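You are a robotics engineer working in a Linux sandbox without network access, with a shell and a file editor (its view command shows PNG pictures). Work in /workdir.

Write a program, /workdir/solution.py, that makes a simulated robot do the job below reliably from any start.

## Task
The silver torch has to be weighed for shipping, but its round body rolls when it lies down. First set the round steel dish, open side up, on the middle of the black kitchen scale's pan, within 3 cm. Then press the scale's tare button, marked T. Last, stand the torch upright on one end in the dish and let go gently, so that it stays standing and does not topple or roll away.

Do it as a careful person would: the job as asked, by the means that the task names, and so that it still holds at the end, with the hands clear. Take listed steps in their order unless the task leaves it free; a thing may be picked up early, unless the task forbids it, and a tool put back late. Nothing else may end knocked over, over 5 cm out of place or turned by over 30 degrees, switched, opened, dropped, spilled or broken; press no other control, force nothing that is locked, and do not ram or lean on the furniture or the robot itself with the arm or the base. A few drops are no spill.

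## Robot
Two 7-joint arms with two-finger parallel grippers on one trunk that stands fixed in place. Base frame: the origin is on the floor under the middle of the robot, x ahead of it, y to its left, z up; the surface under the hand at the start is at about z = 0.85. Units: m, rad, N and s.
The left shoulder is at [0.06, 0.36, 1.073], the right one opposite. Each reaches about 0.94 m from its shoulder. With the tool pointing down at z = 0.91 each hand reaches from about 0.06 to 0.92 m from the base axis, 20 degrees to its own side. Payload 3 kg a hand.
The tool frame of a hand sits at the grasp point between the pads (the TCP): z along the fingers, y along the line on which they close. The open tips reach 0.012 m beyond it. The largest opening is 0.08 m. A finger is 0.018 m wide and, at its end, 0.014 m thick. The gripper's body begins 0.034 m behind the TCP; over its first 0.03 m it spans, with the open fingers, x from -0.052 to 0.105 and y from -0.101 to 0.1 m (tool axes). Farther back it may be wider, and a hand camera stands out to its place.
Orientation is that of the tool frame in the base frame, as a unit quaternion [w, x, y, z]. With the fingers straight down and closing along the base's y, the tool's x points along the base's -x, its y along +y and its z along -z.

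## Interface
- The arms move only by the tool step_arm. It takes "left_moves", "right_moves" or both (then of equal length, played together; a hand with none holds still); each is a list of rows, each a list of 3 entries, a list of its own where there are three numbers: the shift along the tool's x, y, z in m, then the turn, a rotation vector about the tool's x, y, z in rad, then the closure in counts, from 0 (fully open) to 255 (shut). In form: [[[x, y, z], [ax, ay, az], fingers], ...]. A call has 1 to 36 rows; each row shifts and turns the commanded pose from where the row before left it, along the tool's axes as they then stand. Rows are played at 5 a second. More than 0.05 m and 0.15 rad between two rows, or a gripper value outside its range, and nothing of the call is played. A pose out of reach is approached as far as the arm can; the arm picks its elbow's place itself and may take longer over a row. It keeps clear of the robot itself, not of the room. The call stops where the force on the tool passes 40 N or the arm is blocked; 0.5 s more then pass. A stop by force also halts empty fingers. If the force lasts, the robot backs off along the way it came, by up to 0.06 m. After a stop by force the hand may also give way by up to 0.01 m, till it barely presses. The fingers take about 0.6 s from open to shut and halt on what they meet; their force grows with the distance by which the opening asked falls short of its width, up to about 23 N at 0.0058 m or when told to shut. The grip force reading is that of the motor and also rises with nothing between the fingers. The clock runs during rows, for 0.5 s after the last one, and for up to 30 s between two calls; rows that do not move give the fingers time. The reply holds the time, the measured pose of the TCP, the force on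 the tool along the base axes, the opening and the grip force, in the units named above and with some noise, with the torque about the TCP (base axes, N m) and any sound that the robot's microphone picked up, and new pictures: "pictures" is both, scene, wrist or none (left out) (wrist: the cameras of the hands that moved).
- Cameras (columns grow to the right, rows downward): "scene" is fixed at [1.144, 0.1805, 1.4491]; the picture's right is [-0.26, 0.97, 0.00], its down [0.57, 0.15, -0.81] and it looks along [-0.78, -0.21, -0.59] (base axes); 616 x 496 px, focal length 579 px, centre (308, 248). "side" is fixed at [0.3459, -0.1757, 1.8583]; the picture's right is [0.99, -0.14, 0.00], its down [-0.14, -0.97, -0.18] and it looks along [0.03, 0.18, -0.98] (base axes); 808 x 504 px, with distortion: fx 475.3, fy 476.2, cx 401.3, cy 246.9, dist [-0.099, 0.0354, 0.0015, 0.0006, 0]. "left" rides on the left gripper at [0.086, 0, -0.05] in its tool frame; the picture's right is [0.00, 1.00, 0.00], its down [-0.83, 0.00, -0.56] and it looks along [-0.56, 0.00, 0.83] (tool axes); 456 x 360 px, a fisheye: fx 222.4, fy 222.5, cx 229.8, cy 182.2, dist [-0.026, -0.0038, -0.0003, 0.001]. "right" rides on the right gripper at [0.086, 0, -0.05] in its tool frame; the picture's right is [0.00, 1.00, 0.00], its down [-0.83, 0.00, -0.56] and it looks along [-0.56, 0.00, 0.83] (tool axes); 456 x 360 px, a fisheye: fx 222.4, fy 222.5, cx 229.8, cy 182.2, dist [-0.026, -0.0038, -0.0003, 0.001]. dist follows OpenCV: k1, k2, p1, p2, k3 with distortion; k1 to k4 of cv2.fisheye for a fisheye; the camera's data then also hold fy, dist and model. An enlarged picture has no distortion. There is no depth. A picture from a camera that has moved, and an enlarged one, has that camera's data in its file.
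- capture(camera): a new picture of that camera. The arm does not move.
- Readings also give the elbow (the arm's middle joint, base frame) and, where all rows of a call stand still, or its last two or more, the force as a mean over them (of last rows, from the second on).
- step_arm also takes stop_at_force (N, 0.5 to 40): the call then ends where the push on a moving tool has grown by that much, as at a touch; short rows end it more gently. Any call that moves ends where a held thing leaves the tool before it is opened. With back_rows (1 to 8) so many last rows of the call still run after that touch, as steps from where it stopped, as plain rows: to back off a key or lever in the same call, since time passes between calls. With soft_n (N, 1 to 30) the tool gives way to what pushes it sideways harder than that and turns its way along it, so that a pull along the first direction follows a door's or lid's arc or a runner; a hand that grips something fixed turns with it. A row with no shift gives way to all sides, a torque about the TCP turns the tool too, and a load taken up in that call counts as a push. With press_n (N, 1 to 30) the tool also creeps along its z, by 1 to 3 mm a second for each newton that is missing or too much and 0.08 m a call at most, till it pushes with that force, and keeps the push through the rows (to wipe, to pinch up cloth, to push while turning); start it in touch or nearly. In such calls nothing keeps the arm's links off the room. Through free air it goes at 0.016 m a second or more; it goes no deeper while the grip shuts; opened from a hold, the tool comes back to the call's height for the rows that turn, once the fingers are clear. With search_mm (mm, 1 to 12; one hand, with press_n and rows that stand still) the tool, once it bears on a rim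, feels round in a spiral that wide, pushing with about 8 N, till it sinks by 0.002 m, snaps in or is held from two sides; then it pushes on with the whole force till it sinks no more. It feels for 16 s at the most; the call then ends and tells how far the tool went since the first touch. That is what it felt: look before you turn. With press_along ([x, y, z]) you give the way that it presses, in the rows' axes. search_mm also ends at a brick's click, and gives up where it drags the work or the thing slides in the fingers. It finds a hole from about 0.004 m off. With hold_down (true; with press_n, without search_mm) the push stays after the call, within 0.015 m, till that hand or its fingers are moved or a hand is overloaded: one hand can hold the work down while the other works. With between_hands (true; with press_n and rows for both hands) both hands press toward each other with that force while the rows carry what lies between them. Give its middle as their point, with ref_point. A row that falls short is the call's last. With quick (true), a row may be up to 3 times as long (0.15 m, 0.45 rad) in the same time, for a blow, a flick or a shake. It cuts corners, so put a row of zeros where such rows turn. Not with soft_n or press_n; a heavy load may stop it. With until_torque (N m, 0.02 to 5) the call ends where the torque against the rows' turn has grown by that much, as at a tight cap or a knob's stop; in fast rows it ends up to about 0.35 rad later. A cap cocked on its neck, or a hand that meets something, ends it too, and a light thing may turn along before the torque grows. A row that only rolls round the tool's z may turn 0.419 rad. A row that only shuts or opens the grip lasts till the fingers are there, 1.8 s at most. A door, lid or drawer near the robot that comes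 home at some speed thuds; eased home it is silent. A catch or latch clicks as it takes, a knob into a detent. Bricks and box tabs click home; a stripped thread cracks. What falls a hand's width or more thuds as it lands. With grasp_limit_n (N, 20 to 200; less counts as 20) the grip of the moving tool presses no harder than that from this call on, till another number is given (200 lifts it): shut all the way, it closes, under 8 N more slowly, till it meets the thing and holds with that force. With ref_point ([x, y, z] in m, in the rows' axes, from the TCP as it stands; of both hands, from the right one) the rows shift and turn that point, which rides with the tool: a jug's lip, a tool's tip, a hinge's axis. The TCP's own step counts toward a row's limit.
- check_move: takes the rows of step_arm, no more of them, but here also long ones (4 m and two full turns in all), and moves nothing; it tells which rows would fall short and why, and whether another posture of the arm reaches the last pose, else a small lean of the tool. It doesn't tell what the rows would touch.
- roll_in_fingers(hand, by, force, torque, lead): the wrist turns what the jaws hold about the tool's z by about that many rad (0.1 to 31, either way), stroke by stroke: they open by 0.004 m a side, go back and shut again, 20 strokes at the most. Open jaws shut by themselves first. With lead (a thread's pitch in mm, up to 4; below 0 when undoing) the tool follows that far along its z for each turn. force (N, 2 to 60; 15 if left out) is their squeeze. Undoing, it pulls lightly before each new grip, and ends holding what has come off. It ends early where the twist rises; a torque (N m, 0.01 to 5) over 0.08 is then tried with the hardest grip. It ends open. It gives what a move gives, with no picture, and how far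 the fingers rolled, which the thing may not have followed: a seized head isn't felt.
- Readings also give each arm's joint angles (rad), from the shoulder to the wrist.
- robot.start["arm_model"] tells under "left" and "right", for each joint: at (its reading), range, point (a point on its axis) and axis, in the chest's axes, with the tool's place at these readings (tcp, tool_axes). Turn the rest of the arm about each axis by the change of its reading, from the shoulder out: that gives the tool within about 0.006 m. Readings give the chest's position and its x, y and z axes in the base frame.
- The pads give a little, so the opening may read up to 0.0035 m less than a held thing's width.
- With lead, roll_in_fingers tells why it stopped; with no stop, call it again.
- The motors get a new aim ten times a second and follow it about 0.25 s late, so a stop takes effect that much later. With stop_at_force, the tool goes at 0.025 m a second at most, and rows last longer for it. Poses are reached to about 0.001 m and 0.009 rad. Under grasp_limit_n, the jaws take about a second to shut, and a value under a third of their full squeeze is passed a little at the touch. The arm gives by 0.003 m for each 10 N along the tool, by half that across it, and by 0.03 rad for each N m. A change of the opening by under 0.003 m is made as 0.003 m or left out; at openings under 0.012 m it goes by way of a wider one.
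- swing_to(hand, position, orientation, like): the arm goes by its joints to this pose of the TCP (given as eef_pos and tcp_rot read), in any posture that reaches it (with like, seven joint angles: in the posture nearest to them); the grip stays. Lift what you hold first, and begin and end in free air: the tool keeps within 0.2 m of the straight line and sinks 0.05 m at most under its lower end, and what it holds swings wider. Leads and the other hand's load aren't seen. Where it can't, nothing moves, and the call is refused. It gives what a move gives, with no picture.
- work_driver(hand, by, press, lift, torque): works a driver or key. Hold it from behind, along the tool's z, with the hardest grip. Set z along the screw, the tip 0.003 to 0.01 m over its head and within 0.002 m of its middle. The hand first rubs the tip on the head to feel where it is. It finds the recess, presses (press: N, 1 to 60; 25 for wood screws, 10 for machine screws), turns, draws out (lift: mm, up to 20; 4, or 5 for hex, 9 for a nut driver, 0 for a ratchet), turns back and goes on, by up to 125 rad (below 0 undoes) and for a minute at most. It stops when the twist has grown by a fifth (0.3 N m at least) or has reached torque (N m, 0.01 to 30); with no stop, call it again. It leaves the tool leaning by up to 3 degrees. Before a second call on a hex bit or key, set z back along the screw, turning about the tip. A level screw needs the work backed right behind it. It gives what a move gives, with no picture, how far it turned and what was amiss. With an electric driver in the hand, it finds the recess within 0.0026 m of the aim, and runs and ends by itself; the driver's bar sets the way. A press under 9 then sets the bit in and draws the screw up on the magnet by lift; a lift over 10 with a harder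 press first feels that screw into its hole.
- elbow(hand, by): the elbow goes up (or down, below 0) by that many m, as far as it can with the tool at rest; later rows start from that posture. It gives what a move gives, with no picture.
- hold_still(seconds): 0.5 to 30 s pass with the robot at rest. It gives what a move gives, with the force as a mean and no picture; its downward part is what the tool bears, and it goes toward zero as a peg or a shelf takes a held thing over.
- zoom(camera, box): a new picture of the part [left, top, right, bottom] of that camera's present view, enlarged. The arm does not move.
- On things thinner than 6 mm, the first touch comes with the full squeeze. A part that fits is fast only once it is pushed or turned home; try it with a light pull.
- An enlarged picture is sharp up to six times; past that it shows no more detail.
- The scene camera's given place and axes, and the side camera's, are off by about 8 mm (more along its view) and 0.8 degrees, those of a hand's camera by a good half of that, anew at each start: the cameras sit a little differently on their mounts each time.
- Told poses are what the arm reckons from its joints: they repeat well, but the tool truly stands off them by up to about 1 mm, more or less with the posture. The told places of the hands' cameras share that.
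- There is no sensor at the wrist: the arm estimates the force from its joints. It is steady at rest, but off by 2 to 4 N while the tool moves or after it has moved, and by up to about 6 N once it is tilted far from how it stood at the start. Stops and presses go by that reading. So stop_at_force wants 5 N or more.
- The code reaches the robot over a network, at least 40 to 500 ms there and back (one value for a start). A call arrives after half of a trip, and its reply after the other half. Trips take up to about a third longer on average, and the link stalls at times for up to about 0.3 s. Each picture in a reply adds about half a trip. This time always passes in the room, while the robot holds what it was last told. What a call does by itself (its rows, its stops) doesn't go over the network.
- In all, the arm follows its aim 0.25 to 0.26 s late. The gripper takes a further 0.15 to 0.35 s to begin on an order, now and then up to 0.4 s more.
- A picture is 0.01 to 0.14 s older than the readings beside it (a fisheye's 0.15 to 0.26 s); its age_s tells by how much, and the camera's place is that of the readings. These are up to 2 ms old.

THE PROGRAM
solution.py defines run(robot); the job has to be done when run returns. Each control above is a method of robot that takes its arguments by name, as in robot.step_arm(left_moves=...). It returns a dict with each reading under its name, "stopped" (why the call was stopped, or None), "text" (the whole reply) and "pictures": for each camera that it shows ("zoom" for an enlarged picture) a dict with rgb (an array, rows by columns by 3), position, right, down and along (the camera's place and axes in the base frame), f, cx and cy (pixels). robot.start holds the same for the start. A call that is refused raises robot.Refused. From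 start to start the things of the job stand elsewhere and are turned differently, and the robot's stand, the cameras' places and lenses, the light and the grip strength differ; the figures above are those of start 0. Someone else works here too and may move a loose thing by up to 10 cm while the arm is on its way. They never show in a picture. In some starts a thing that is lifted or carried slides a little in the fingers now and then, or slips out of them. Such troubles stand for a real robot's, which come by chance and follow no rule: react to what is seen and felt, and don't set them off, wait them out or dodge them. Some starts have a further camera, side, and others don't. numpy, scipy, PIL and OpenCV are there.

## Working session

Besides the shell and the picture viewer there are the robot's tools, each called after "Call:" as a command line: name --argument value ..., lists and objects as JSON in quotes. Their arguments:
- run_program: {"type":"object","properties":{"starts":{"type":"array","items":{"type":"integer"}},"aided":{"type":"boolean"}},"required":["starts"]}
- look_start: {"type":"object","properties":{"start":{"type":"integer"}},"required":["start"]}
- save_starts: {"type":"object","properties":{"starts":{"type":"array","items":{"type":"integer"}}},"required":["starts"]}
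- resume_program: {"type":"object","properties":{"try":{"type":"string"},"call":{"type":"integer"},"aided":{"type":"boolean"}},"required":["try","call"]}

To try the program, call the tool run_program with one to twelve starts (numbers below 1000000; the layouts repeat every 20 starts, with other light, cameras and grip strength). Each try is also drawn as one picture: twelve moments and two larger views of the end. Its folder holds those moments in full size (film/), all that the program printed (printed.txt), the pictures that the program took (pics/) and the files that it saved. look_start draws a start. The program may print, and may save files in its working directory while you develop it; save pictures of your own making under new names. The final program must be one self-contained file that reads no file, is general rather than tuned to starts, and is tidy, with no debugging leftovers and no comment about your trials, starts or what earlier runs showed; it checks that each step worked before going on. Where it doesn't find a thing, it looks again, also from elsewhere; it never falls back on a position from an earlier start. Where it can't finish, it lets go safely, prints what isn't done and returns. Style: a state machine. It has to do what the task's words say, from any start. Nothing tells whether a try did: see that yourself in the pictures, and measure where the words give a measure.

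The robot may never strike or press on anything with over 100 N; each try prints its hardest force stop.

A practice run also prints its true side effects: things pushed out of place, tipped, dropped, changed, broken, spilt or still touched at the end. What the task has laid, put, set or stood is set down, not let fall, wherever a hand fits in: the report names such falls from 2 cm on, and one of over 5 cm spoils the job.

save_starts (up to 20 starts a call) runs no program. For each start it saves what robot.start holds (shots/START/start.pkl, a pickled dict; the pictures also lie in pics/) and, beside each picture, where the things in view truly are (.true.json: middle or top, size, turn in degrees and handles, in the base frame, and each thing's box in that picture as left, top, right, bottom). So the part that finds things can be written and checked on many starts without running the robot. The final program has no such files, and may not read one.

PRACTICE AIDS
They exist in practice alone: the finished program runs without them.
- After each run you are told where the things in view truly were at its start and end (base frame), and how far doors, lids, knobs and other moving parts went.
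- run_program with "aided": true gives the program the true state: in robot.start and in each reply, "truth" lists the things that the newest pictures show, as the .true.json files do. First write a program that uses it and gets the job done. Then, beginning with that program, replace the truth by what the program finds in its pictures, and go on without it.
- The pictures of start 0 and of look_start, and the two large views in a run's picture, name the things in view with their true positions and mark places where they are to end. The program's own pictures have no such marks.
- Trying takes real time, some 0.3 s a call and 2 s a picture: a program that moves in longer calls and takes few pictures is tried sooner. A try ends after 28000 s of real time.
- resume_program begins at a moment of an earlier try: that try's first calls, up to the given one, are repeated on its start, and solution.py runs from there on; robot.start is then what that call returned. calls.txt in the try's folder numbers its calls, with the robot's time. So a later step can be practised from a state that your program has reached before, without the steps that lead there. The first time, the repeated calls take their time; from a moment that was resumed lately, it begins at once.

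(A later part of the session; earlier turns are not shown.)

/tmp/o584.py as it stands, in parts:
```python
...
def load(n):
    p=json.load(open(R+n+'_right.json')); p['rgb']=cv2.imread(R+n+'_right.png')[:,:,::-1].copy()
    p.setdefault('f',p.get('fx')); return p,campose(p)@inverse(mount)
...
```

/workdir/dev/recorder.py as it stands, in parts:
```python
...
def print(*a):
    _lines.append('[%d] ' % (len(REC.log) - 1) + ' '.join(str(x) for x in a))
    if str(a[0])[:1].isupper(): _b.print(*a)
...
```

Call:
run_program --starts '[1392,2212,2313,2414,2517,2611,2715,2819]'

```text
start 1392: the program ran to its end; ended at 222 s after 134 calls; force stops 0; side effects: none; picture: runs/023_start1392/film.png
truly, at the start (base frame, m): steel parts dish middle [0.455, 0.032, 0.871], turned -179.0 degrees; kitchen scale pan top [0.678, 0.181, 0.868], turned -87.0 degrees; kitchen scale tare button middle [0.577, 0.12, 0.869], slid to -0.0 (shut 0.0, open 0.002); torch middle [0.397, -0.237, 0.872], turned 8.0 degrees; parts dish top [0.455, 0.032, 0.864], turned -179.0 degrees; lid middle [0.59, -0.41, 1.06], turned -70.0 degrees; pen middle [0.64, 0.32, 0.855], turned -10.0 degrees; kitchen scale middle [0.66, 0.18, 0.859], turned -87.0 degrees; ink pad middle [0.64, -0.09, 0.858], turned -94.0 degrees; index card middle [0.58, -0.27, 0.851], turned -85.0 degrees; rubber stamp middle [0.58, 0.01, 0.889], turned -82.0 degrees; grey laptop right key middle [0.675, 0.473, 0.873], slid to -0.0 (shut 0.0, open 0.002); water bottle middle [0.59, -0.41, 0.956], turned -70.0 degrees; grey laptop end key middle [0.693, 0.473, 0.873], slid to -0.0 (shut 0.0, open 0.002); grey laptop down key middle [0.675, 0.491, 0.873], slid to -0.0 (shut 0.0, open 0.002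); grey laptop pgdn key middle [0.71, 0.473, 0.873], slid to -0.0 (shut 0.0, open 0.002)
truly, at the end (base frame, m): steel parts dish middle [0.679, 0.18, 0.889], turned 153.0 degrees; kitchen scale pan top [0.678, 0.181, 0.868], turned -87.0 degrees; kitchen scale tare button middle [0.577, 0.12, 0.869], slid to -0.0 (shut 0.0, open 0.002); torch middle [0.674, 0.183, 0.964], turned -61.0 degrees; parts dish top [0.679, 0.18, 0.882], turned 153.0 degrees; lid middle [0.59, -0.41, 1.06], turned -70.0 degrees; water bottle middle [0.59, -0.41, 0.956], turned -70.0 degrees; index card middle [0.58, -0.27, 0.851], turned -85.0 degrees; pen middle [0.64, 0.32, 0.855], turned -10.0 degrees; kitchen scale middle [0.66, 0.18, 0.859], turned -87.0 degrees; ink pad middle [0.64, -0.09, 0.858], turned -94.0 degrees; rubber stamp middle [0.58, 0.01, 0.889], turned -82.0 degrees
truly, parts that move: kitchen scale tare button slides from 0 (shut) to 2 (open) mm: -0 at the start, -0 to 1.5 on the way, -0 at the end; grey laptop right key slides from 0 (shut) to 2 (open) mm: -0 at the start, -0 to -0 on the way, -0 at the end; grey laptop end key slides from 0 (shut) to 2 (open) mm: -0 at the start, -0 to -0 on the way, -0 at the end; grey laptop down key slides from 0 (shut) to 2 (open) mm: -0 at the start, -0 to -0 on the way, -0 at the end; grey laptop pgdn key slides from 0 (shut) to 2 (open) mm: -0 at the start, -0 to -0 on the way, -0 at the end; right cupboard left door turns from 0 (shut) to 100 (open) degrees: 0 at the start, 0 to 0 on the way, 0 at the end; grey laptop pgup key slides from 0 (shut) to 2 (open) mm: -0 at the start, -0 to -0 on the way, -0 at the end; grey laptop home key slides from 0 (shut) to 2 (open) mm: -0 at the start, -0 to -0 on the way, -0 at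 the end
Setback in take: stopped in row 11 (right hand): the force on the tool changed by as much as was asked; the commanded pose now lies on the row's line, as far along as the tool got
Setback in carry: the load has slipped out of the fingers
Done: the dish is on the pan, the scale is tared and the torch stands in the dish.

start 2212: the program ran to its end; ended at 175 s after 88 calls; force stops 0; side effects: none; picture: runs/023_start2212/film.png
truly, at the start (base frame, m): steel parts dish middle [0.455, 0.032, 0.871], turned -179.0 degrees; kitchen scale pan top [0.678, 0.181, 0.868], turned -87.0 degrees; kitchen scale tare button middle [0.577, 0.12, 0.869], slid to -0.0 (shut 0.0, open 0.002); torch middle [0.397, -0.237, 0.872], turned 8.0 degrees; parts dish top [0.455, 0.032, 0.864], turned -179.0 degrees; lid middle [0.59, -0.41, 1.06], turned -70.0 degrees; water bottle middle [0.59, -0.41, 0.956], turned -70.0 degrees; index card middle [0.58, -0.27, 0.851], turned -85.0 degrees; ink pad middle [0.64, -0.09, 0.858], turned -94.0 degrees; kitchen scale middle [0.66, 0.18, 0.859], turned -87.0 degrees; pen middle [0.64, 0.32, 0.855], turned -10.0 degrees; rubber stamp middle [0.58, 0.01, 0.889], turned -82.0 degrees; pencil middle [0.823, -0.067, 0.927], turned -90.0 degrees; pencil middle [0.837, -0.067, 0.927], turned -90.0 degrees; leaflet tray middle [0.85, -0.3, 0.882], turned -92.0 degrees; price list booklet middle [0.87, -0.305, 0.856], turned -94.0 degrees
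truly, at the end (base frame, m): steel parts dish middle [0.678, 0.177, 0.889], turned -161.0 degrees; kitchen scale pan top [0.678, 0.181, 0.868], turned -87.0 degrees; kitchen scale tare button middle [0.577, 0.12, 0.869], slid to -0.0 (shut 0.0, open 0.002); torch middle [0.673, 0.167, 0.964], turned 61.0 degrees; parts dish top [0.678, 0.177, 0.882], turned -161.0 degrees; lid middle [0.59, -0.41, 1.06], turned -70.0 degrees; water bottle middle [0.59, -0.41, 0.956], turned -70.0 degrees; index card middle [0.58, -0.27, 0.851], turned -85.0 degrees; pen middle [0.64, 0.32, 0.855], turned -10.0 degrees; kitchen scale middle [0.66, 0.18, 0.859], turned -87.0 degrees; ink pad middle [0.64, -0.09, 0.858], turned -94.0 degrees; rubber stamp middle [0.58, 0.01, 0.889], turned -82.0 degrees
truly, parts that move: kitchen scale tare button slides from 0 (shut) to 2 (open) mm: -0 at the start, -0 to 1.5 on the way, -0 at the end; grey laptop right key slides from 0 (shut) to 2 (open) mm: -0 at the start, -0 to -0 on the way, -0 at the end; grey laptop end key slides from 0 (shut) to 2 (open) mm: -0 at the start, -0 to -0 on the way, -0 at the end; grey laptop pgdn key slides from 0 (shut) to 2 (open) mm: -0 at the start, -0 to -0 on the way, -0 at the end; grey laptop pgup key slides from 0 (shut) to 2 (open) mm: -0 at the start, -0 to -0 on the way, -0 at the end; grey laptop home key slides from 0 (shut) to 2 (open) mm: -0 at the start, -0 to -0 on the way, -0 at the end; grey laptop down key slides from 0 (shut) to 2 (open) mm: -0 at the start, -0 to -0 on the way, -0 at the end; grey laptop delete key slides from 0 (shut) to 2 (open) mm: -0 at the start, -0 to -0 on the way, -0 at the end
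Done: the dish is on the pan, the scale is tared and the torch stands in the dish.

start 2313: the program ran to its end; ended at 170 s after 88 calls; force stops 0; side effects: none; picture: runs/023_start2313/film.png
truly, at the start (base frame, m): steel parts dish middle [0.391, 0.077, 0.871], turned -112.0 degrees; kitchen scale pan top [0.678, 0.081, 0.868], turned -87.0 degrees; kitchen scale tare button middle [0.577, 0.021, 0.869], slid to -0.0 (shut 0.0, open 0.002); torch middle [0.469, -0.224, 0.872], turned -71.0 degrees; parts dish top [0.391, 0.077, 0.864], turned -112.0 degrees; lid middle [0.59, -0.51, 1.06], turned -70.0 degrees; grey laptop right key middle [0.675, 0.373, 0.873], slid to -0.0 (shut 0.0, open 0.002); pen middle [0.64, 0.22, 0.855], turned -10.0 degrees; grey laptop end key middle [0.692, 0.373, 0.873], slid to -0.0 (shut 0.0, open 0.002); grey laptop down key middle [0.675, 0.391, 0.873], slid to -0.0 (shut 0.0, open 0.002); grey laptop pgdn key middle [0.71, 0.373, 0.873], slid to -0.0 (shut 0.0, open 0.002); grey laptop up key middle [0.674, 0.409, 0.873], slid to -0.0 (shut 0.0, open 0.002); grey laptop pgup key middle [0.728, 0.374, 0.873], slid to -0.0 (shut 0.0, open 0.002); grey laptop shift key middle [0.692, 0.407, 0.873], slid to -0.0 (shut 0.0, open 0.002); grey laptop enter key middle [0.71, 0.402, 0.873], slid to -0.0 (shut 0.0, open 0.002); grey laptop home key middle [0.746, 0.374, 0.873], slid to -0.0 (shut 0.0, open 0.002)
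truly, at the end (base frame, m): steel parts dish middle [0.678, 0.081, 0.889], turned -88.0 degrees; kitchen scale pan top [0.678, 0.081, 0.868], turned -87.0 degrees; kitchen scale tare button middle [0.577, 0.021, 0.869], slid to -0.0 (shut 0.0, open 0.002); torch middle [0.67, 0.077, 0.964], turned 46.0 degrees; parts dish top [0.678, 0.081, 0.882], turned -88.0 degrees; lid middle [0.59, -0.51, 1.06], turned -70.0 degrees; rubber stamp middle [0.58, -0.09, 0.889], turned -82.0 degrees; index card middle [0.58, -0.37, 0.851], turned -85.0 degrees; ink pad middle [0.64, -0.19, 0.858], turned -94.0 degrees; demo flyer middle [0.435, 0.47, 0.85], its own corners [[0.35, 0.373, 0.85], [0.498, 0.358, 0.85], [0.52, 0.567, 0.85], [0.372, 0.582, 0.85]], 100% lying open; pen middle [0.64, 0.22, 0.855], turned -10.0 degrees; water bottle middle [0.59, -0.51, 0.956], turned -70.0 degrees; grey laptop right key middle [0.675, 0.373, 0.873], slid to -0.0 (shut 0.0, open 0.002); grey laptop down key middle [0.675, 0.391, 0.873], slid to -0.0 (shut 0.0, open 0.002); grey laptop up key middle [0.674, 0.409, 0.873], slid to -0.0 (shut 0.0, open 0.002); grey laptop end key middle [0.692, 0.373, 0.873], slid to -0.0 (shut 0.0, open 0.002)
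truly, parts that move: kitchen scale tare button slides from 0 (shut) to 2 (open) mm: -0 at the start, -0 to 1.5 on the way, -0 at the end; grey laptop right key slides from 0 (shut) to 2 (open) mm: -0 at the start, -0 to -0 on the way, -0 at the end; grey laptop end key slides from 0 (shut) to 2 (open) mm: -0 at the start, -0 to -0 on the way, -0 at the end; grey laptop down key slides from 0 (shut) to 2 (open) mm: -0 at the start, -0 to -0 on the way, -0 at the end; grey laptop pgdn key slides from 0 (shut) to 2 (open) mm: -0 at the start, -0 to -0 on the way, -0 at the end; grey laptop up key slides from 0 (shut) to 2 (open) mm: -0 at the start, -0 to -0 on the way, -0 at the end; grey laptop pgup key slides from 0 (shut) to 2 (open) mm: -0 at the start, -0 to -0 on the way, -0 at the end; grey laptop shift key slides from 0 (shut) to 2 (open) mm: -0 at the start, -0 to -0 on the way, -0 at the end
Done: the dish is on the pan, the scale is tared and the torch stands in the dish.

start 2414: the program ran to its end; ended at 205 s after 105 calls; force stops 0; side effects: none; picture: runs/023_start2414/film.png
truly, at the start (base frame, m): steel parts dish middle [0.528, 0.193, 0.871], turned -175.0 degrees; kitchen scale pan top [0.778, 0.131, 0.868], turned -87.0 degrees; kitchen scale tare button middle [0.677, 0.07, 0.869], slid to -0.0 (shut 0.0, open 0.002); torch middle [0.474, -0.276, 0.872], turned -133.0 degrees; parts dish top [0.528, 0.193, 0.864], turned -175.0 degrees; ink pad middle [0.74, -0.14, 0.858], turned -94.0 degrees; lid middle [0.69, -0.46, 1.06], turned -70.0 degrees; index card middle [0.68, -0.32, 0.851], turned -85.0 degrees; rubber stamp middle [0.68, -0.04, 0.889], turned -82.0 degrees; water bottle middle [0.69, -0.46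, 0.956], turned -70.0 degrees; pencil middle [0.923, -0.117, 0.927], turned -90.0 degrees; pencil middle [0.937, -0.117, 0.927], turned -90.0 degrees; pen pot middle [0.93, -0.1, 0.899], turned -90.0 degrees; pen middle [0.74, 0.27, 0.855], turned -10.0 degrees; demo flyer middle [0.535, 0.52, 0.85], its own corners [[0.451, 0.423, 0.85], [0.598, 0.408, 0.85], [0.62, 0.617, 0.85], [0.473, 0.632, 0.85]], 100% lying open; grey laptop right key middle [0.775, 0.423, 0.873], slid to -0.0 (shut 0.0, open 0.002)
truly, at the end (base frame, m): steel parts dish middle [0.779, 0.132, 0.889], turned 140.0 degrees; kitchen scale pan top [0.778, 0.131, 0.868], turned -87.0 degrees; kitchen scale tare button middle [0.677, 0.07, 0.869], slid to -0.0 (shut 0.0, open 0.002); torch middle [0.778, 0.129, 0.964], turned 19.0 degrees; parts dish top [0.779, 0.132, 0.882], turned 140.0 degrees; lid middle [0.69, -0.46, 1.06], turned -70.0 degrees; water bottle middle [0.69, -0.46, 0.956], turned -70.0 degrees; index card middle [0.68, -0.32, 0.851], turned -85.0 degrees; demo flyer middle [0.535, 0.52, 0.85], its own corners [[0.451, 0.423, 0.85], [0.598, 0.408, 0.85], [0.62, 0.617, 0.85], [0.473, 0.632, 0.85]], 100% lying open
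truly, parts that move: kitchen scale tare button slides from 0 (shut) to 2 (open) mm: -0 at the start, -0 to 1.5 on the way, -0 at the end; grey laptop right key slides from 0 (shut) to 2 (open) mm: -0 at the start, -0 to -0 on the way, -0 at the end; grey laptop down key slides from 0 (shut) to 2 (open) mm: -0 at the start, -0 to -0 on the way, -0 at the end; grey laptop end key slides from 0 (shut) to 2 (open) mm: -0 at the start, -0 to -0 on the way, -0 at the end; grey laptop shift key slides from 0 (shut) to 2 (open) mm: -0 at the start, -0 to -0 on the way, -0 at the end; grey laptop pgdn key slides from 0 (shut) to 2 (open) mm: -0 at the start, -0 to -0 on the way, -0 at the end; grey laptop enter key slides from 0 (shut) to 2 (open) mm: -0 at the start, -0 to -0 on the way, -0 at the end; grey laptop pgup key slides from 0 (shut) to 2 (open) mm: -0 at the start, -0 to -0 on the way, -0 at the end
The dish is not where it was seen before.
The dish is not where it was seen before.
Done: the dish is on the pan, the scale is tared and the torch stands in the dish.

start 2517: the program ran to its end; ended at 691 s after 355 calls; force stops 0; side effects: none; picture: runs/023_start2517/film.png
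truly, at the start (base frame, m): steel parts dish middle [0.363, 0.098, 0.871], turned -90.0 degrees; kitchen scale pan top [0.628, 0.081, 0.868], turned -87.0 degrees; kitchen scale tare button middle [0.527, 0.02, 0.869], slid to -0.0 (shut 0.0, open 0.002); torch middle [0.341, -0.342, 0.872], turned -113.0 degrees; parts dish top [0.363, 0.098, 0.864], turned -90.0 degrees; pencil middle [0.773, -0.167, 0.927], turned -90.0 degrees; ink pad middle [0.59, -0.19, 0.858], turned -94.0 degrees; pencil middle [0.787, -0.167, 0.927], turned -90.0 degrees; lid middle [0.54, -0.51, 1.06], turned -70.0 degrees; pen middle [0.59, 0.22, 0.855], turned -10.0 degrees; index card middle [0.53, -0.37, 0.851], turned -85.0 degrees; pen pot middle [0.78, -0.15, 0.899], turned -90.0 degrees; rubber stamp middle [0.53, -0.09, 0.889], turned -82.0 degrees; grey laptop right key middle [0.625, 0.373, 0.873], slid to -0.0 (shut 0.0, open 0.002); grey laptop end key middle [0.643, 0.373, 0.873], slid to -0.0 (shut 0.0, open 0.002); grey laptop pgdn key middle [0.66, 0.373, 0.873], slid to -0.0 (shut 0.0, open 0.002)
truly, at the end (base frame, m): steel parts dish middle [0.632, 0.082, 0.889], turned -130.0 degrees; kitchen scale pan top [0.628, 0.081, 0.868], turned -87.0 degrees; kitchen scale tare button middle [0.527, 0.02, 0.869], slid to -0.0 (shut 0.0, open 0.002); torch middle [0.635, 0.082, 0.964], turned 152.0 degrees; parts dish top [0.632, 0.082, 0.882], turned -130.0 degrees; lid middle [0.54, -0.51, 1.06], turned -70.0 degrees; rubber stamp middle [0.53, -0.09, 0.889], turned -82.0 degrees; ink pad middle [0.59, -0.19, 0.858], turned -94.0 degrees; index card middle [0.53, -0.37, 0.851], turned -85.0 degrees; pen middle [0.59, 0.22, 0.855], turned -10.0 degrees; water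 bottle middle [0.54, -0.51, 0.956], turned -70.0 degrees; demo flyer middle [0.385, 0.47, 0.85], its own corners [[0.301, 0.373, 0.85], [0.448, 0.358, 0.85], [0.47, 0.567, 0.85], [0.322, 0.582, 0.85]], 100% lying open; grey laptop right key middle [0.625, 0.373, 0.873], slid to -0.0 (shut 0.0, open 0.002); grey laptop down key middle [0.625, 0.391, 0.873], slid to -0.0 (shut 0.0, open 0.002); grey laptop end key middle [0.643, 0.373, 0.873], slid to -0.0 (shut 0.0, open 0.002); grey laptop up key middle [0.624, 0.409, 0.873], slid to -0.0 (shut 0.0, open 0.002)
truly, parts that move: kitchen scale tare button slides from 0 (shut) to 2 (open) mm: -0 at the start, -0 to 1.5 on the way, -0 at the end; grey laptop right key slides from 0 (shut) to 2 (open) mm: -0 at the start, -0 to -0 on the way, -0 at the end; grey laptop end key slides from 0 (shut) to 2 (open) mm: -0 at the start, -0 to -0 on the way, -0 at the end; grey laptop pgdn key slides from 0 (shut) to 2 (open) mm: -0 at the start, -0 to -0 on the way, -0 at the end; grey laptop down key slides from 0 (shut) to 2 (open) mm: -0 at the start, -0 to -0 on the way, -0 at the end; grey laptop up key slides from 0 (shut) to 2 (open) mm: -0 at the start, -0 to -0 on the way, -0 at the end; grey laptop space key slides from 0 (shut) to 2 (open) mm: -0 at the start, -0 to -0 on the way, -0 at the end; grey laptop alt key slides from 0 (shut) to 2 (open) mm: -0 at the start, -0 to -0 on the way, -0 at the end
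Setback in carry: the load has slipped out of the fingers
Setback in survey: the scale was not found
Setback in survey: the scale was not found
Setback in carry: the load has slipped out of the fingers
Setback in carry: the load has slipped out of the fingers
Setback in carry: the load has slipped out of the fingers
Setback in carry: the load has slipped out of the fingers
Setback in carry: the load has slipped out of the fingers
Setback in carry: the load has slipped out of the fingers
Setback in carry: the load has slipped out of the fingers
Done: the dish is on the pan, the scale is tared and the torch stands in the dish.

start 2611: the program ran to its end; ended at 271 s after 138 calls; force stops 0; side effects: none; picture: runs/023_start2611/film.png
truly, at the start (base frame, m): steel parts dish middle [0.389, 0.084, 0.871], turned 90.0 degrees; kitchen scale pan top [0.678, 0.181, 0.868], turned -87.0 degrees; kitchen scale tare button middle [0.577, 0.12, 0.869], slid to -0.0 (shut 0.0, open 0.002); torch middle [0.44, -0.209, 0.872], turned 77.0 degrees; parts dish top [0.389, 0.084, 0.864], turned 90.0 degrees; lid middle [0.59, -0.41, 1.06], turned -70.0 degrees; water bottle middle [0.59, -0.41, 0.956], turned -70.0 degrees; pen middle [0.64, 0.32, 0.855], turned -10.0 degrees; index card middle [0.58, -0.27, 0.851], turned -85.0 degrees; ink pad middle [0.64, -0.09, 0.858], turned -94.0 degrees; kitchen scale middle [0.66, 0.18, 0.859], turned -87.0 degrees; pencil middle [0.823, -0.067, 0.927], turned -90.0 degrees; grey laptop right key middle [0.675, 0.473, 0.873], slid to -0.0 (shut 0.0, open 0.002); pencil middle [0.837, -0.067, 0.927], turned -90.0 degrees; grey laptop down key middle [0.675, 0.491, 0.873], slid to -0.0 (shut 0.0, open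 0.002); demo flyer middle [0.435, 0.57, 0.85], its own corners [[0.351, 0.473, 0.85], [0.498, 0.458, 0.85], [0.52, 0.667, 0.85], [0.373, 0.682, 0.85]], 100% lying open
truly, at the end (base frame, m): steel parts dish middle [0.683, 0.18, 0.889], turned 142.0 degrees; kitchen scale pan top [0.678, 0.181, 0.868], turned -87.0 degrees; kitchen scale tare button middle [0.577, 0.12, 0.869], slid to -0.0 (shut 0.0, open 0.002); torch middle [0.682, 0.175, 0.964], turned 49.0 degrees; parts dish top [0.683, 0.18, 0.882], turned 142.0 degrees; lid middle [0.59, -0.41, 1.06], turned -70.0 degrees; water bottle middle [0.59, -0.41, 0.956], turned -70.0 degrees; index card middle [0.58, -0.27, 0.851], turned -85.0 degrees; pen middle [0.64, 0.32, 0.855], turned -10.0 degrees; kitchen scale middle [0.66, 0.18, 0.859], turned -87.0 degrees; ink pad middle [0.64, -0.09, 0.858], turned -94.0 degrees; rubber stamp middle [0.58, 0.01, 0.889], turned -82.0 degrees
truly, parts that move: kitchen scale tare button slides from 0 (shut) to 2 (open) mm: -0 at the start, -0 to 1.5 on the way, -0 at the end; grey laptop right key slides from 0 (shut) to 2 (open) mm: -0 at the start, -0 to -0 on the way, -0 at the end; grey laptop down key slides from 0 (shut) to 2 (open) mm: -0 at the start, -0 to -0 on the way, -0 at the end; grey laptop end key slides from 0 (shut) to 2 (open) mm: -0 at the start, -0 to -0 on the way, -0 at the end; grey laptop pgdn key slides from 0 (shut) to 2 (open) mm: -0 at the start, -0 to -0 on the way, -0 at the end; grey laptop up key slides from 0 (shut) to 2 (open) mm: -0 at the start, -0 to -0 on the way, -0 at the end; right cupboard left door turns from 0 (shut) to 100 (open) degrees: 0 at the start, 0 to 0 on the way, 0 at the end; grey laptop pgup key slides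 from 0 (shut) to 2 (open) mm: -0 at the start, -0 to -0 on the way, -0 at the end
Setback in carry: the load has slipped out of the fingers
Setback in carry: the load has slipped out of the fingers
Done: the dish is on the pan, the scale is tared and the torch stands in the dish.

start 2715: the program ran to its end; ended at 207 s after 110 calls; force stops 0; side effects: none; picture: runs/023_start2715/film.png
truly, at the start (base frame, m): steel parts dish middle [0.447, 0.114, 0.871], turned -9.0 degrees; kitchen scale pan top [0.678, 0.081, 0.868], turned -87.0 degrees; kitchen scale tare button middle [0.577, 0.021, 0.869], slid to -0.0 (shut 0.0, open 0.002); torch middle [0.418, -0.398, 0.872], turned 81.0 degrees; parts dish top [0.447, 0.114, 0.864], turned -9.0 degrees; pen middle [0.64, 0.22, 0.855], turned -10.0 degrees; grey laptop right key middle [0.675, 0.373, 0.873], slid to -0.0 (shut 0.0, open 0.002); grey laptop end key middle [0.692, 0.373, 0.873], slid to -0.0 (shut 0.0, open 0.002); grey laptop down key middle [0.675, 0.391, 0.873], slid to -0.0 (shut 0.0, open 0.002); grey laptop pgdn key middle [0.71, 0.373, 0.873], slid to -0.0 (shut 0.0, open 0.002); grey laptop up key middle [0.674, 0.409, 0.873], slid to -0.0 (shut 0.0, open 0.002); grey laptop shift key middle [0.692, 0.407, 0.873], slid to -0.0 (shut 0.0, open 0.002); grey laptop pgup key middle [0.728, 0.374, 0.873], slid to -0.0 (shut 0.0, open 0.002); kitchen scale middle [0.66, 0.08, 0.859], turned -87.0 degrees; grey laptop left key middle [0.674, 0.427, 0.873], slid to -0.0 (shut 0.0, open 0.002); grey laptop enter key middle [0.71, 0.402, 0.873], slid to -0.0 (shut 0.0, open 0.002)
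truly, at the end (base frame, m): steel parts dish middle [0.677, 0.073, 0.889], turned -25.0 degrees; kitchen scale pan top [0.678, 0.081, 0.868], turned -87.0 degrees; kitchen scale tare button middle [0.577, 0.021, 0.869], slid to -0.0 (shut 0.0, open 0.002); torch middle [0.674, 0.07, 0.964], turned -29.0 degrees; parts dish top [0.677, 0.073, 0.882], turned -25.0 degrees; lid middle [0.59, -0.51, 1.06], turned -70.0 degrees; rubber stamp middle [0.58, -0.09, 0.889], turned -82.0 degrees; index card middle [0.58, -0.37, 0.851], turned -85.0 degrees; demo flyer middle [0.435, 0.47, 0.85], its own corners [[0.35, 0.373, 0.85], [0.498, 0.358, 0.85], [0.52, 0.567, 0.85], [0.372, 0.582, 0.85]], 100% lying open; ink pad middle [0.64, -0.19, 0.858], turned -94.0 degrees; pen middle [0.64, 0.22, 0.855], turned -10.0 degrees; water bottle middle [0.59, -0.51, 0.956], turned -70.0 degrees; grey laptop right key middle [0.675, 0.373, 0.873], slid to -0.0 (shut 0.0, open 0.002); grey laptop down key middle [0.675, 0.391, 0.873], slid to -0.0 (shut 0.0, open 0.002); grey laptop up key middle [0.674, 0.409, 0.873], slid to -0.0 (shut 0.0, open 0.002); grey laptop end key middle [0.692, 0.373, 0.873], slid to -0.0 (shut 0.0, open 0.002)
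truly, parts that move: kitchen scale tare button slides from 0 (shut) to 2 (open) mm: -0 at the start, -0 to 1.5 on the way, -0 at the end; grey laptop right key slides from 0 (shut) to 2 (open) mm: -0 at the start, -0 to -0 on the way, -0 at the end; grey laptop end key slides from 0 (shut) to 2 (open) mm: -0 at the start, -0 to -0 on the way, -0 at the end; grey laptop down key slides from 0 (shut) to 2 (open) mm: -0 at the start, -0 to -0 on the way, -0 at the end; grey laptop pgdn key slides from 0 (shut) to 2 (open) mm: -0 at the start, -0 to -0 on the way, -0 at the end; grey laptop up key slides from 0 (shut) to 2 (open) mm: -0 at the start, -0 to -0 on the way, -0 at the end; grey laptop shift key slides from 0 (shut) to 2 (open) mm: -0 at the start, -0 to -0 on the way, -0 at the end; grey laptop pgup key slides from 0 (shut) to 2 (open) mm: -0 at the start, -0 to -0 on the way, -0 at the end
Done: the dish is on the pan, the scale is tared and the torch stands in the dish.

start 2819: the program ran to its end; ended at 193 s after 104 calls; force stops 0; side effects: none; picture: runs/023_start2819/film.png
truly, at the start (base frame, m): steel parts dish middle [0.405, 0.205, 0.871], turned 101.0 degrees; kitchen scale pan top [0.678, 0.131, 0.868], turned -87.0 degrees; kitchen scale tare button middle [0.577, 0.07, 0.869], slid to -0.0 (shut 0.0, open 0.002); torch middle [0.473, -0.37, 0.872], turned -103.0 degrees; parts dish top [0.405, 0.205, 0.864], turned 101.0 degrees; ink pad middle [0.64, -0.14, 0.858], turned -94.0 degrees; rubber stamp middle [0.58, -0.04, 0.889], turned -82.0 degrees; lid middle [0.59, -0.46, 1.06], turned -70.0 degrees; index card middle [0.58, -0.32, 0.851], turned -85.0 degrees; pen middle [0.64, 0.27, 0.855], turned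 -10.0 degrees; water bottle middle [0.59, -0.46, 0.956], turned -70.0 degrees; grey laptop right key middle [0.675, 0.423, 0.873], slid to -0.0 (shut 0.0, open 0.002); grey laptop down key middle [0.675, 0.441, 0.873], slid to -0.0 (shut 0.0, open 0.002); grey laptop end key middle [0.693, 0.423, 0.873], slid to -0.0 (shut 0.0, open 0.002); grey laptop up key middle [0.674, 0.459, 0.873], slid to -0.0 (shut 0.0, open 0.002); demo flyer middle [0.435, 0.52, 0.85], its own corners [[0.351, 0.423, 0.85], [0.498, 0.408, 0.85], [0.52, 0.617, 0.85], [0.373, 0.632, 0.85]], 100% lying open
truly, at the end (base frame, m): steel parts dish middle [0.682, 0.133, 0.889], turned 83.0 degrees; kitchen scale pan top [0.678, 0.131, 0.868], turned -87.0 degrees; kitchen scale tare button middle [0.577, 0.07, 0.869], slid to -0.0 (shut 0.0, open 0.002); torch middle [0.682, 0.14, 0.964], turned -4.0 degrees; parts dish top [0.682, 0.133, 0.882], turned 83.0 degrees; lid middle [0.59, -0.46, 1.06], turned -70.0 degrees; water bottle middle [0.59, -0.46, 0.956], turned -70.0 degrees; index card middle [0.58, -0.32, 0.851], turned -85.0 degrees; pen middle [0.64, 0.27, 0.855], turned -10.0 degrees; ink pad middle [0.64, -0.14, 0.858], turned -94.0 degrees; rubber stamp middle [0.58, -0.04, 0.889], turned -82.0 degrees; demo flyer middle [0.435, 0.52, 0.85], its own corners [[0.351, 0.423, 0.85], [0.498, 0.408, 0.85], [0.52, 0.617, 0.85], [0.373, 0.632, 0.85]], 100% lying open; kitchen scale middle [0.66, 0.13, 0.859], turned -87.0 degrees; grey laptop right key middle [0.675, 0.423, 0.873], slid to -0.0 (shut 0.0, open 0.002)
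truly, parts that move: kitchen scale tare button slides from 0 (shut) to 2 (open) mm: -0 at the start, -0 to 1.4 on the way, -0 at the end; grey laptop right key slides from 0 (shut) to 2 (open) mm: -0 at the start, -0 to -0 on the way, -0 at the end; grey laptop down key slides from 0 (shut) to 2 (open) mm: -0 at the start, -0 to -0 on the way, -0 at the end; grey laptop end key slides from 0 (shut) to 2 (open) mm: -0 at the start, -0 to -0 on the way, -0 at the end; grey laptop up key slides from 0 (shut) to 2 (open) mm: -0 at the start, -0 to -0 on the way, -0 at the end; grey laptop pgdn key slides from 0 (shut) to 2 (open) mm: -0 at the start, -0 to -0 on the way, -0 at the end; grey laptop pgup key slides from 0 (shut) to 2 (open) mm: -0 at the start, -0 to -0 on the way, -0 at the end; grey laptop shift key slides from 0 (shut) to 2 (open) mm: -0 at the start, -0 to -0 on the way, -0 at the end
The dish is not where it was seen before.
The dish is not where it was seen before.
Done: the dish is on the pan, the scale is tared and the torch stands in the dish.
```

```bash
cd /workdir; f(){ grep -v " loose" $1 | sed 's/np.float64//g; s/array//g' | grep -v -- "-- \(choose\|approach\|close_in\|align\)" | cut -c1-130; }; f runs/023_start2414/detail.txt | sed -n 1,18p; echo; f runs/023_start2819/detail.txt | sed -n 1,18p; echo; f runs/023_start2517/detail.txt | grep -v "track\|fit dish\|-- take\|-- recover\|-- survey\|fit scale 0.[6-9]" | head -90
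```

```text
[0] -- survey
[7] fit scale 0.89 [0.78  0.131 0.85 ] 0.0
[8] fit dish 0.9 [0.528 0.193 0.85 ] 0.0
[9] fit torch 0.59 [ 0.47  -0.277  0.869] 1.61
[9] plan [(45.3), (45.8)] [-0.1 -0.5  0.2  2.4  0.4  1.1  0.3] [-0.027  0.06   0.031] [(0.68, 0.27, 0.94, 7), (0.78, 0.13, 0.94, 1
[14] fit dish 0.76 [0.527 0.193 0.85 ] 0.0
[14] track [0.76, 0.77] [([0.527, 0.193, 0.85 ]), ([0.527, 0.193, 0.85 ])]
[17] fit dish 0.72 [0.53  0.216 0.85 ] 0.0
[17] track [0.72, 0.13] [([0.53 , 0.216, 0.85 ]), ([0.525, 0.203, 0.85 ])]
[17] The dish is not where it was seen before.
[17] plan [(42.1), (42.1)] [-1.4 -0.7  2.1  1.3  0.3  1.4 -0.4] [-0.065  0.012  0.031] [(0.61, 0.05, 0.96, 7), (0.78, 0.13, 0.96, 
[25] fit dish 0.79 [0.539 0.265 0.85 ] 0.0
[25] track [0.79, 0.12] [([0.539, 0.265, 0.85 ]), ([0.525, 0.226, 0.85 ])]
[25] The dish is not where it was seen before.
[25] plan [(41.8), (41.8)] [ 0.6 -0.4 -0.1  2.3 -0.4  1.2 -0. ] [-0.035 -0.056  0.031] [(0.62, 0.12, 0.93, -27), (0.78, 0.13, 0.93
[32] fit dish 0.72 [0.54  0.268 0.85 ] 0.0
[32] track [0.72, 0.73] [([0.54 , 0.268, 0.85 ]), ([0.54 , 0.268, 0.85 ])]
[35] fit dish 0.72 [0.538 0.268 0.85 ] 0.0

[0] -- survey
[7] fit scale 0.85 [0.68  0.131 0.85 ] 0.0
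[8] fit dish 0.86 [0.405 0.205 0.85 ] 0.0
[9] fit torch 0.61 [ 0.468 -0.371  0.869] 1.61
[9] plan [(45.6), (45.4)] [0.6 0.  0.2 1.9 0.3 1.1 0.4] [-0.019 -0.063  0.031] [(0.57, 0.26, 0.95, 24), (0.68, 0.13, 0.95, 16), (0
[14] fit dish 0.76 [0.402 0.202 0.85 ] 0.0
[14] track [0.76, 0.75] [([0.402, 0.202, 0.85 ]), ([0.402, 0.202, 0.85 ])]
[17] fit dish 0.79 [0.409 0.227 0.85 ] 0.0
[17] track [0.79, 0.24] [([0.409, 0.227, 0.85 ]), ([0.406, 0.211, 0.85 ])]
[17] The dish is not where it was seen before.
[17] plan [(42.8), (41.5)] [0.6 0.2 0.3 1.6 0.3 1.2 0.2] [-0.    -0.066  0.031] [(0.57, 0.26, 0.95, 17), (0.68, 0.13, 0.95, 1), (0
[24] fit dish 0.81 [0.416 0.251 0.85 ] 0.0
[24] track [0.81, 0.23] [([0.416, 0.251, 0.85 ]), ([0.416, 0.235, 0.85 ])]
[24] The dish is not where it was seen before.
[24] plan [(43.1), (41.5)] [0.3 0.3 0.7 1.5 0.1 1.2 0.3] [-0.    -0.066  0.031] [(0.55, 0.19, 0.95, 21), (0.68, 0.13, 0.95, 9), (0
[30] fit dish 0.77 [0.416 0.251 0.85 ] 0.0
[30] track [0.77, 0.78] [([0.416, 0.251, 0.85 ]), ([0.416, 0.251, 0.85 ])]
[33] fit dish 0.9 [0.416 0.251 0.85 ] 0.0

[10] fit torch 0.52 [ 0.336 -0.343  0.869] 1.61
[10] plan [(45.4), (45.3)] [ 0.8 -0.1 -0.1  2.   0.3  1.3 -0.1] [ 0.046 -0.047  0.031] [(0.5, 0.22, 0.95, -12), (0.63, 0.08, 0.95,
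[20] -- carry
[21] Setback in carry: the load has slipped out of the fingers
[31] fit scale 0.4 [0.628 0.084 0.85 ] 0.0
[32] fit scale 0.42 [0.628 0.084 0.85 ] 0.0
[33] fit scale 0.23 [0.503 0.077 0.85 ] 0.0
[34] fit scale 0.42 [0.628 0.084 0.85 ] 0.0
[35] fit scale 0.33 [0.637 0.592 0.85 ] 0.0
[36] fit scale 0.37 [0.593 0.457 0.85 ] 0.0
[37] fit scale 0.39 [0.604 0.393 0.85 ] 0.0
[38] fit scale 0.37 [0.637 0.592 0.85 ] 0.0
[39] fit scale 0.23 [0.503 0.077 0.85 ] 0.0
[39] Setback in survey: the scale was not found
[45] fit scale 0.42 [0.628 0.084 0.85 ] 0.0
[46] fit scale 0.41 [0.628 0.084 0.85 ] 0.0
[47] fit scale 0.28 [0.553 0.081 0.85 ] 0.0
[48] fit scale 0.34 [0.638 0.594 0.85 ] 0.0
[49] fit scale 0.36 [0.639 0.455 0.85 ] 0.0
[50] fit scale 0.37 [0.594 0.459 0.85 ] 0.0
[51] fit scale 0.41 [0.628 0.084 0.85 ] 0.0
[52] fit scale 0.37 [0.639 0.463 0.85 ] 0.0
[53] fit scale 0.29 [0.552 0.08  0.85 ] 0.0
[53] Setback in survey: the scale was not found
[59] fit scale 0.5 [0.607 0.083 0.85 ] 0.0
[60] fit scale 0.5 [0.607 0.083 0.85 ] 0.0
[61] fit scale 0.22 [0.573 0.088 0.85 ] 0.0
[62] fit scale 0.5 [0.607 0.083 0.85 ] 0.0
[63] fit scale 0.36 [0.638 0.588 0.85 ] 0.0
[64] fit scale 0.4 [0.639 0.451 0.85 ] 0.0
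[65] fit scale 0.38 [0.594 0.453 0.85 ] 0.0
[66] fit scale 0.29 [0.393 0.482 0.85 ] 0.0
[67] fit scale 0.23 [0.427 0.057 0.85 ] 0.0
[73] fit torch 0.43 [ 0.335 -0.342  0.869] 1.61
[74] fit torch 0.44 [ 0.334 -0.341  0.869] 1.61
[75] fit torch 0.26 [ 0.334 -0.347  0.869] 1.61
[76] fit torch 0.47 [ 0.334 -0.341  0.869] 1.61
[77] fit torch 0.23 [0.351 0.397 0.869] 1.61
[78] fit torch 0.27 [0.737 0.437 0.869] 1.61
[79] fit torch 0.15 [0.594 0.583 0.869] 1.61
[80] fit torch 0.17 [ 0.618 -0.446  0.869] 1.61
[81] fit torch 0.27 [ 0.335 -0.347  0.869] 1.61
[81] plan [(38.7), (35.7)] [-0.5 -0.9  1.3  2.1  0.5  1.2 -0.7] [-0.064  0.015  0.031] [(0.53, 0.02, 0.95, -15), (0.61, 0.08, 0.95
[91] -- carry
[93] held 0.68 0.13 [ 0.006  -0.0527  0.054 ] [-0.02 -0.02  0.02]
[95] held 0.67 0.68 [ 0.0065 -0.053   0.0541] [-0.    0.01  0.02]
[95] -- set_down
[97] held 0.74 0.56 [ 0.0064 -0.0529  0.0531] [0.01 0.01 0.03]
[97] touch 0.002 0.007
[97] -- release
[109] fit torch 0.5 [ 0.335 -0.343  0.869] 1.61
[109] plan [(51.6), (51.8)] [ 0.1 -0.   0.1  1.9  0.3  1.2  0.1] [-0.035  0.056  0.031] [(0.62, 0.08, 0.96, -31), (0.63, 0.08, 0.9
[119] -- carry
[121] held 0.75 0.5 [ 0.0057 -0.0537  0.049 ] [-0.03 -0.03 -0.04]
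[123] held 0.67 0.44 [ 0.0054 -0.0533  0.0506] [0.   0.01 0.03]
[123] -- set_down
[125] held 0.69 0.64 [ 0.0056 -0.0535  0.0495] [ 0. -0.  0.]
[125] touch 0.0005 0.01
[125] -- release
[137] fit torch 0.51 [ 0.335 -0.343  0.869] 1.61
[137] plan [(4.6), (4.7)] [ 0.5  0.   0.1  1.8 -0.   1.3 -1.8] [-0.104 -0.056  0.033] []
[145] -- press
[147] press 0.8814 True
[158] fit torch 0.56 [ 0.336 -0.343  0.869] 1.61
[159] gap 0.0051 [ 0.39 -0.22  0.85]
[159] plan [(26.5), (29.5)] [ 1.2  0.6 -0.1  1.1  0.2  1.4 -0.9] [-0.001  0.     0.015] [(0.39, -0.01, 0.93, 41), (0.39, -0.01, 1.
[164] fit torch 0.45 [ 0.34  -0.338  0.869] 1.61
[167] fit torch 0.5 [ 0.341 -0.339  0.869] 1.61
[169] -- carry
[170] Setback in carry: the load has slipped out of the fingers
[182] fit torch 0.29 [0.427 0.008 0.869] 1.61
[183] fit torch 0.09 [ 0.416 -0.328  0.869] 1.61
[184] fit torch 0.69 [0.432 0.013 0.869] 1.61
[184] gap 0.0053 [ 0.39 -0.04  0.85]
[184] plan [(24.7), (25.6)] [ 0.3 -0.1  0.3  2.   0.2  1.3 -1.7] [-0.001  0.     0.015] [(0.38, -0.02, 0.92, 47), (0.38, -0.02, 1.
[189] fit torch 0.55 [0.434 0.014 0.869] 1.61
[192] fit torch 0.52 [0.434 0.014 0.869] 1.61
[194] -- carry
[195] Setback in carry: the load has slipped out of the fingers
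[207] fit torch 0.31 [0.425 0.01  0.869] 1.61
[208] fit torch 0.75 [0.428 0.015 0.869] 1.61
[208] gap 0.0053 [ 0.39 -0.04  0.85]
[208] plan [(24.3), (25.5)] [ 0.4 -0.2  0.2  2.   0.2  1.3 -1.7] [-0.001  0.     0.015] [(0.38, -0.01, 0.92, 46), (0.38, -0.01, 1.
[213] fit torch 0.56 [0.429 0.014 0.869] 1.61
[216] fit torch 0.52 [0.429 0.014 0.869] 1.61
[218] -- carry
[219] Setback in carry: the load has slipped out of the fingers
[231] fit torch 0.3 [0.42  0.036 0.869] 1.61
[232] fit torch 0.66 [0.435 0.058 0.869] 1.61
[232] gap 0.0052 [0.38 0.06 0.85]
```

View /workdir/runs/023_start2517/film.png

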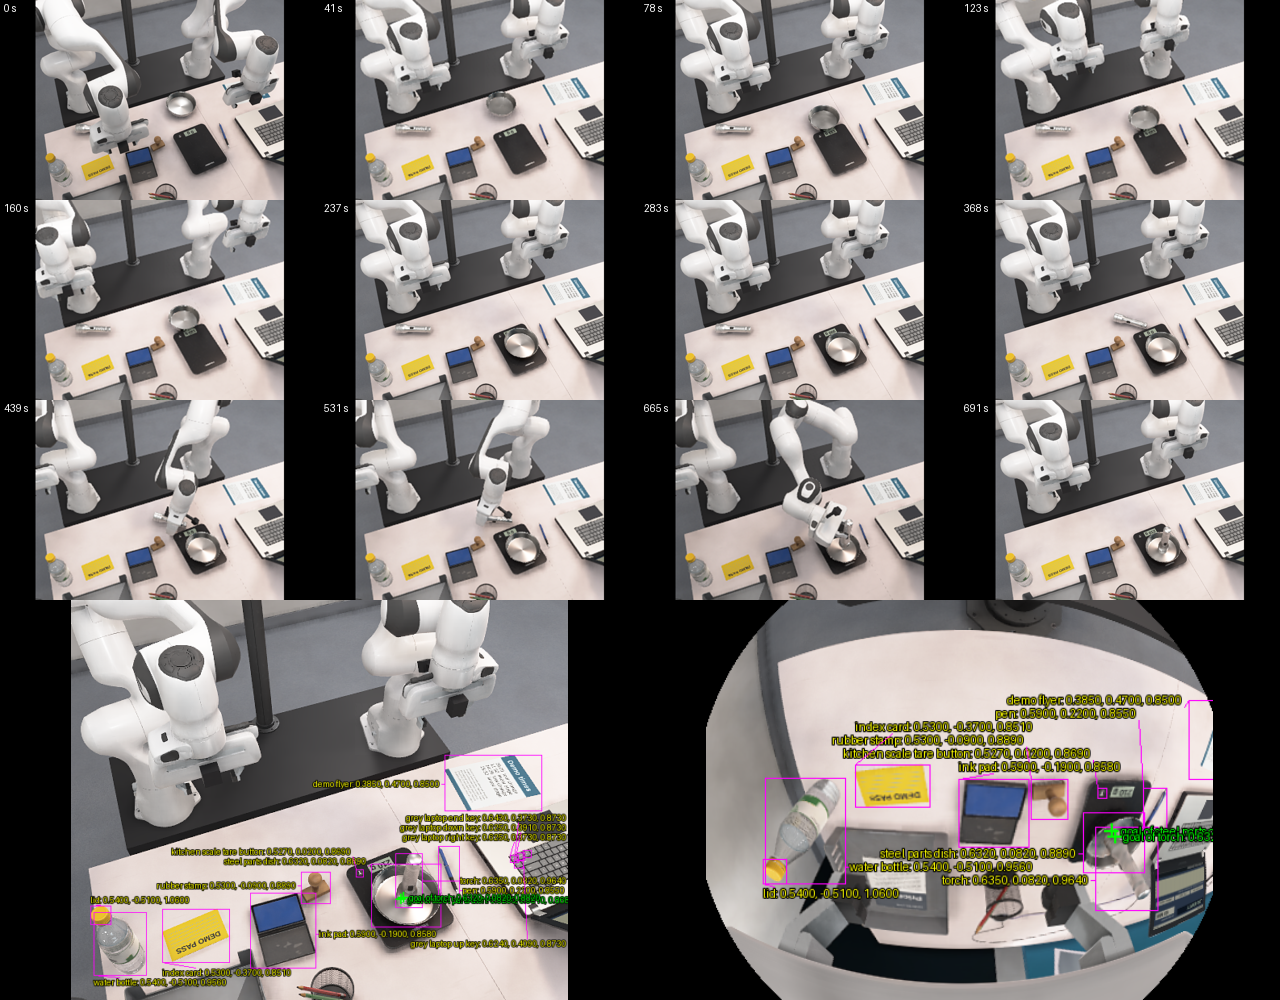

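```bash
cd /tmp; cat > t7.py <<'E'
import sys; sys.path.insert(0,'/workdir/dev')
from off import *
import glob
for r in sys.argv[1:]:
  for path in sorted(glob.glob('/workdir/runs/'+r)):
    try: log=pickle.load(open(path+'/log.pkl','rb'))
    except Exception: continue
    for i,(n,kw,d) in enumerate(log):
        if 'left the tool' in (d.get('stopped') or ''):
            side='left' if 'left_moves' in kw else 'right'; p=[x[2] for x in log[:i] if side+'_width' in x[2]][-1]
            w,x,y,z=d[side+'_tcp_rot']; R=Rotation.from_quat((x,y,z,w)).as_matrix()
            print(path[14:],i,side,d['stopped'][:18],'of',len(kw[side+'_moves']),'w',p[side+'_width'],'F',p[side+'_grasp_force'],'pos',np.round(d[side+'_eef_pos'],2),'tilt',round(np.degrees(np.arccos(-R[2,2]))),'t',d['time_s'])
E
python t7.py '023*' '022*' '01[4-8]*'; cd /workdir; awk '/-- press/{p=1} p' runs/023_start1392/detail.txt | grep -v "^.* loose" | sed 's/np.float64//g; s/array//g' | cut -c1-110 | sed -n 10,32p
```

```text
023_start1392 42 left stopped in row 5 ( of 21 w 0.0042 F 32.1 pos [0.44 0.01 0.99] tilt 18 t 82.6
023_start2517 21 right stopped in row 8 ( of 17 w 0.0027 F 23.5 pos [0.47 0.11 0.98] tilt 18 t 65.1
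023_start2517 170 left stopped in row 26  of 29 w 0.0294 F 23.8 pos [ 0.4  -0.01  1.01] tilt 53 t 355.4
023_start2517 195 left stopped in row 5 ( of 19 w 0.0294 F 23.5 pos [0.4  0.   0.92] tilt 8 t 399.9
023_start2517 219 left stopped in row 17  of 17 w 0.0294 F 23.6 pos [ 0.38 -0.01  1.03] tilt 81 t 445.3
023_start2517 243 left stopped in row 19  of 19 w 0.0294 F 24.0 pos [ 0.38 -0.02  1.03] tilt 82 t 490.2
023_start2517 267 left stopped in row 5 ( of 19 w 0.0294 F 24.0 pos [0.42 0.   0.92] tilt 8 t 531.2
023_start2517 291 left stopped in row 8 ( of 20 w 0.0294 F 23.8 pos [0.39 0.13 0.93] tilt 8 t 573.8
023_start2517 314 left stopped in row 5 ( of 17 w 0.0294 F 24.4 pos [0.4  0.08 0.92] tilt 7 t 615.9
023_start2611 70 right stopped in row 8 ( of 31 w 0.0293 F 35.0 pos [ 0.45 -0.1   0.93] tilt 8 t 148.0
023_start2611 93 right stopped in row 27  of 27 w 0.0293 F 36.0 pos [0.44 0.15 1.03] tilt 82 t 196.0
014_start53 91 right stopped in row 6 ( of 36 w 0.0294 F 20.3 pos [ 0.44 -0.22  0.93] tilt 9 t 171.7
014_start53 115 right stopped in row 5 ( of 36 w 0.0294 F 20.7 pos [ 0.46 -0.22  0.91] tilt 10 t 209.7
014_start53 139 left stopped in row 4 ( of 32 w 0.0294 F 20.4 pos [ 0.46 -0.22  0.95] tilt 11 t 248.7
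014_start53 163 right stopped in row 4 ( of 36 w 0.0294 F 20.2 pos [ 0.44 -0.22  0.94] tilt 10 t 293.0
014_start53 187 right stopped in row 36  of 36 w 0.0294 F 20.0 pos [0.47 0.04 0.98] tilt 45 t 344.0
014_start66 69 right stopped in row 4 ( of 35 w 0.0294 F 26.0 pos [ 0.48 -0.27  0.92] tilt 10 t 106.9
015_start53 147 left stopped in row 9 ( of 9 w 0.0285 F 19.6 pos [0.45 0.05 0.94] tilt 29 t 285.8
016_start62 100 left stopped in row 18  of 21 w 0.0294 F 42.1 pos [ 0.5  -0.01  1.03] tilt 58 t 161.7
016_start62 125 left stopped in row 4 ( of 18 w 0.0296 F 42.0 pos [0.52 0.08 0.93] tilt 8 t 206.3
016_start63 72 right stopped in row 5 ( of 25 w 0.0294 F 33.6 pos [ 0.46 -0.11  0.97] tilt 10 t 131.4
016_start70 21 right stopped in row 9 ( of 18 w 0.0034 F 43.6 pos [0.5  0.16 0.97] tilt 18 t 40.6
017_start72 82 left stopped in row 13  of 36 w 0.0292 F 32.0 pos [0.43 0.06 0.92] tilt 8 t 143.1
017_start72 112 right stopped in row 4 ( of 29 w 0.0295 F 31.8 pos [0.39 0.05 0.92] tilt 10 t 192.4
017_start74 71 left stopped in row 4 ( of 26 w 0.0293 F 40.5 pos [ 0.48 -0.25  0.93] tilt 10 t 136.1
017_start74 96 left stopped in row 14  of 27 w 0.0293 F 40.9 pos [0.57 0.06 0.93] tilt 8 t 190.4
017_start79 114 right stopped in row 9 ( of 35 w 0.0293 F 38.9 pos [ 0.45 -0.16  0.95] tilt 9 t 185.8
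[105] plan [(26.1), (31.8)] [-1.2 -0.6  2.   1.4  0.4  1.4  1. ] [-0.001  0.     0.015] [(0.48, 0.33, 0.92, -7
[108] -- close_in
[110] fit torch 0.59 [ 0.394 -0.238  0.869] 1.61
[110] track [0.59, 0.59] [([ 0.394, -0.238,  0.869]), ([ 0.394, -0.238,  0.869])]
[113] fit torch 0.57 [ 0.406 -0.236  0.869] 1.61
[113] track [0.57, 0.53] [([ 0.406, -0.236,  0.869]), ([ 0.395, -0.238,  0.869])]
[113] -- take
[115] -- carry
[118] held 0.8 0.74 [-0.0167  0.003   0.003 ] [ 0.   -0.01 -0.03]
[118] -- align
[120] held 0.88 0.85 [-0.0154  0.0005  0.0032] [-0.    0.01 -0.  ]
[120] -- set_down
[122] held 0.87 0.83 [-0.0157  0.0007  0.0031] [-0.    0.   -0.01]
[122] touch 0.003 0.002
[122] -- release
[123] -- survey
[132] fit scale 0.7 [0.677 0.179 0.85 ] 0.0
[133] fit dish 0.66 [0.676 0.179 0.868] 0.0
[134] fit torch 0.59 [0.675 0.178 0.964] 0.0
[134] -- choose
[134] -- finish
[134] Done: the dish is on the pan, the scale is tared and the torch stands in the dish.
```

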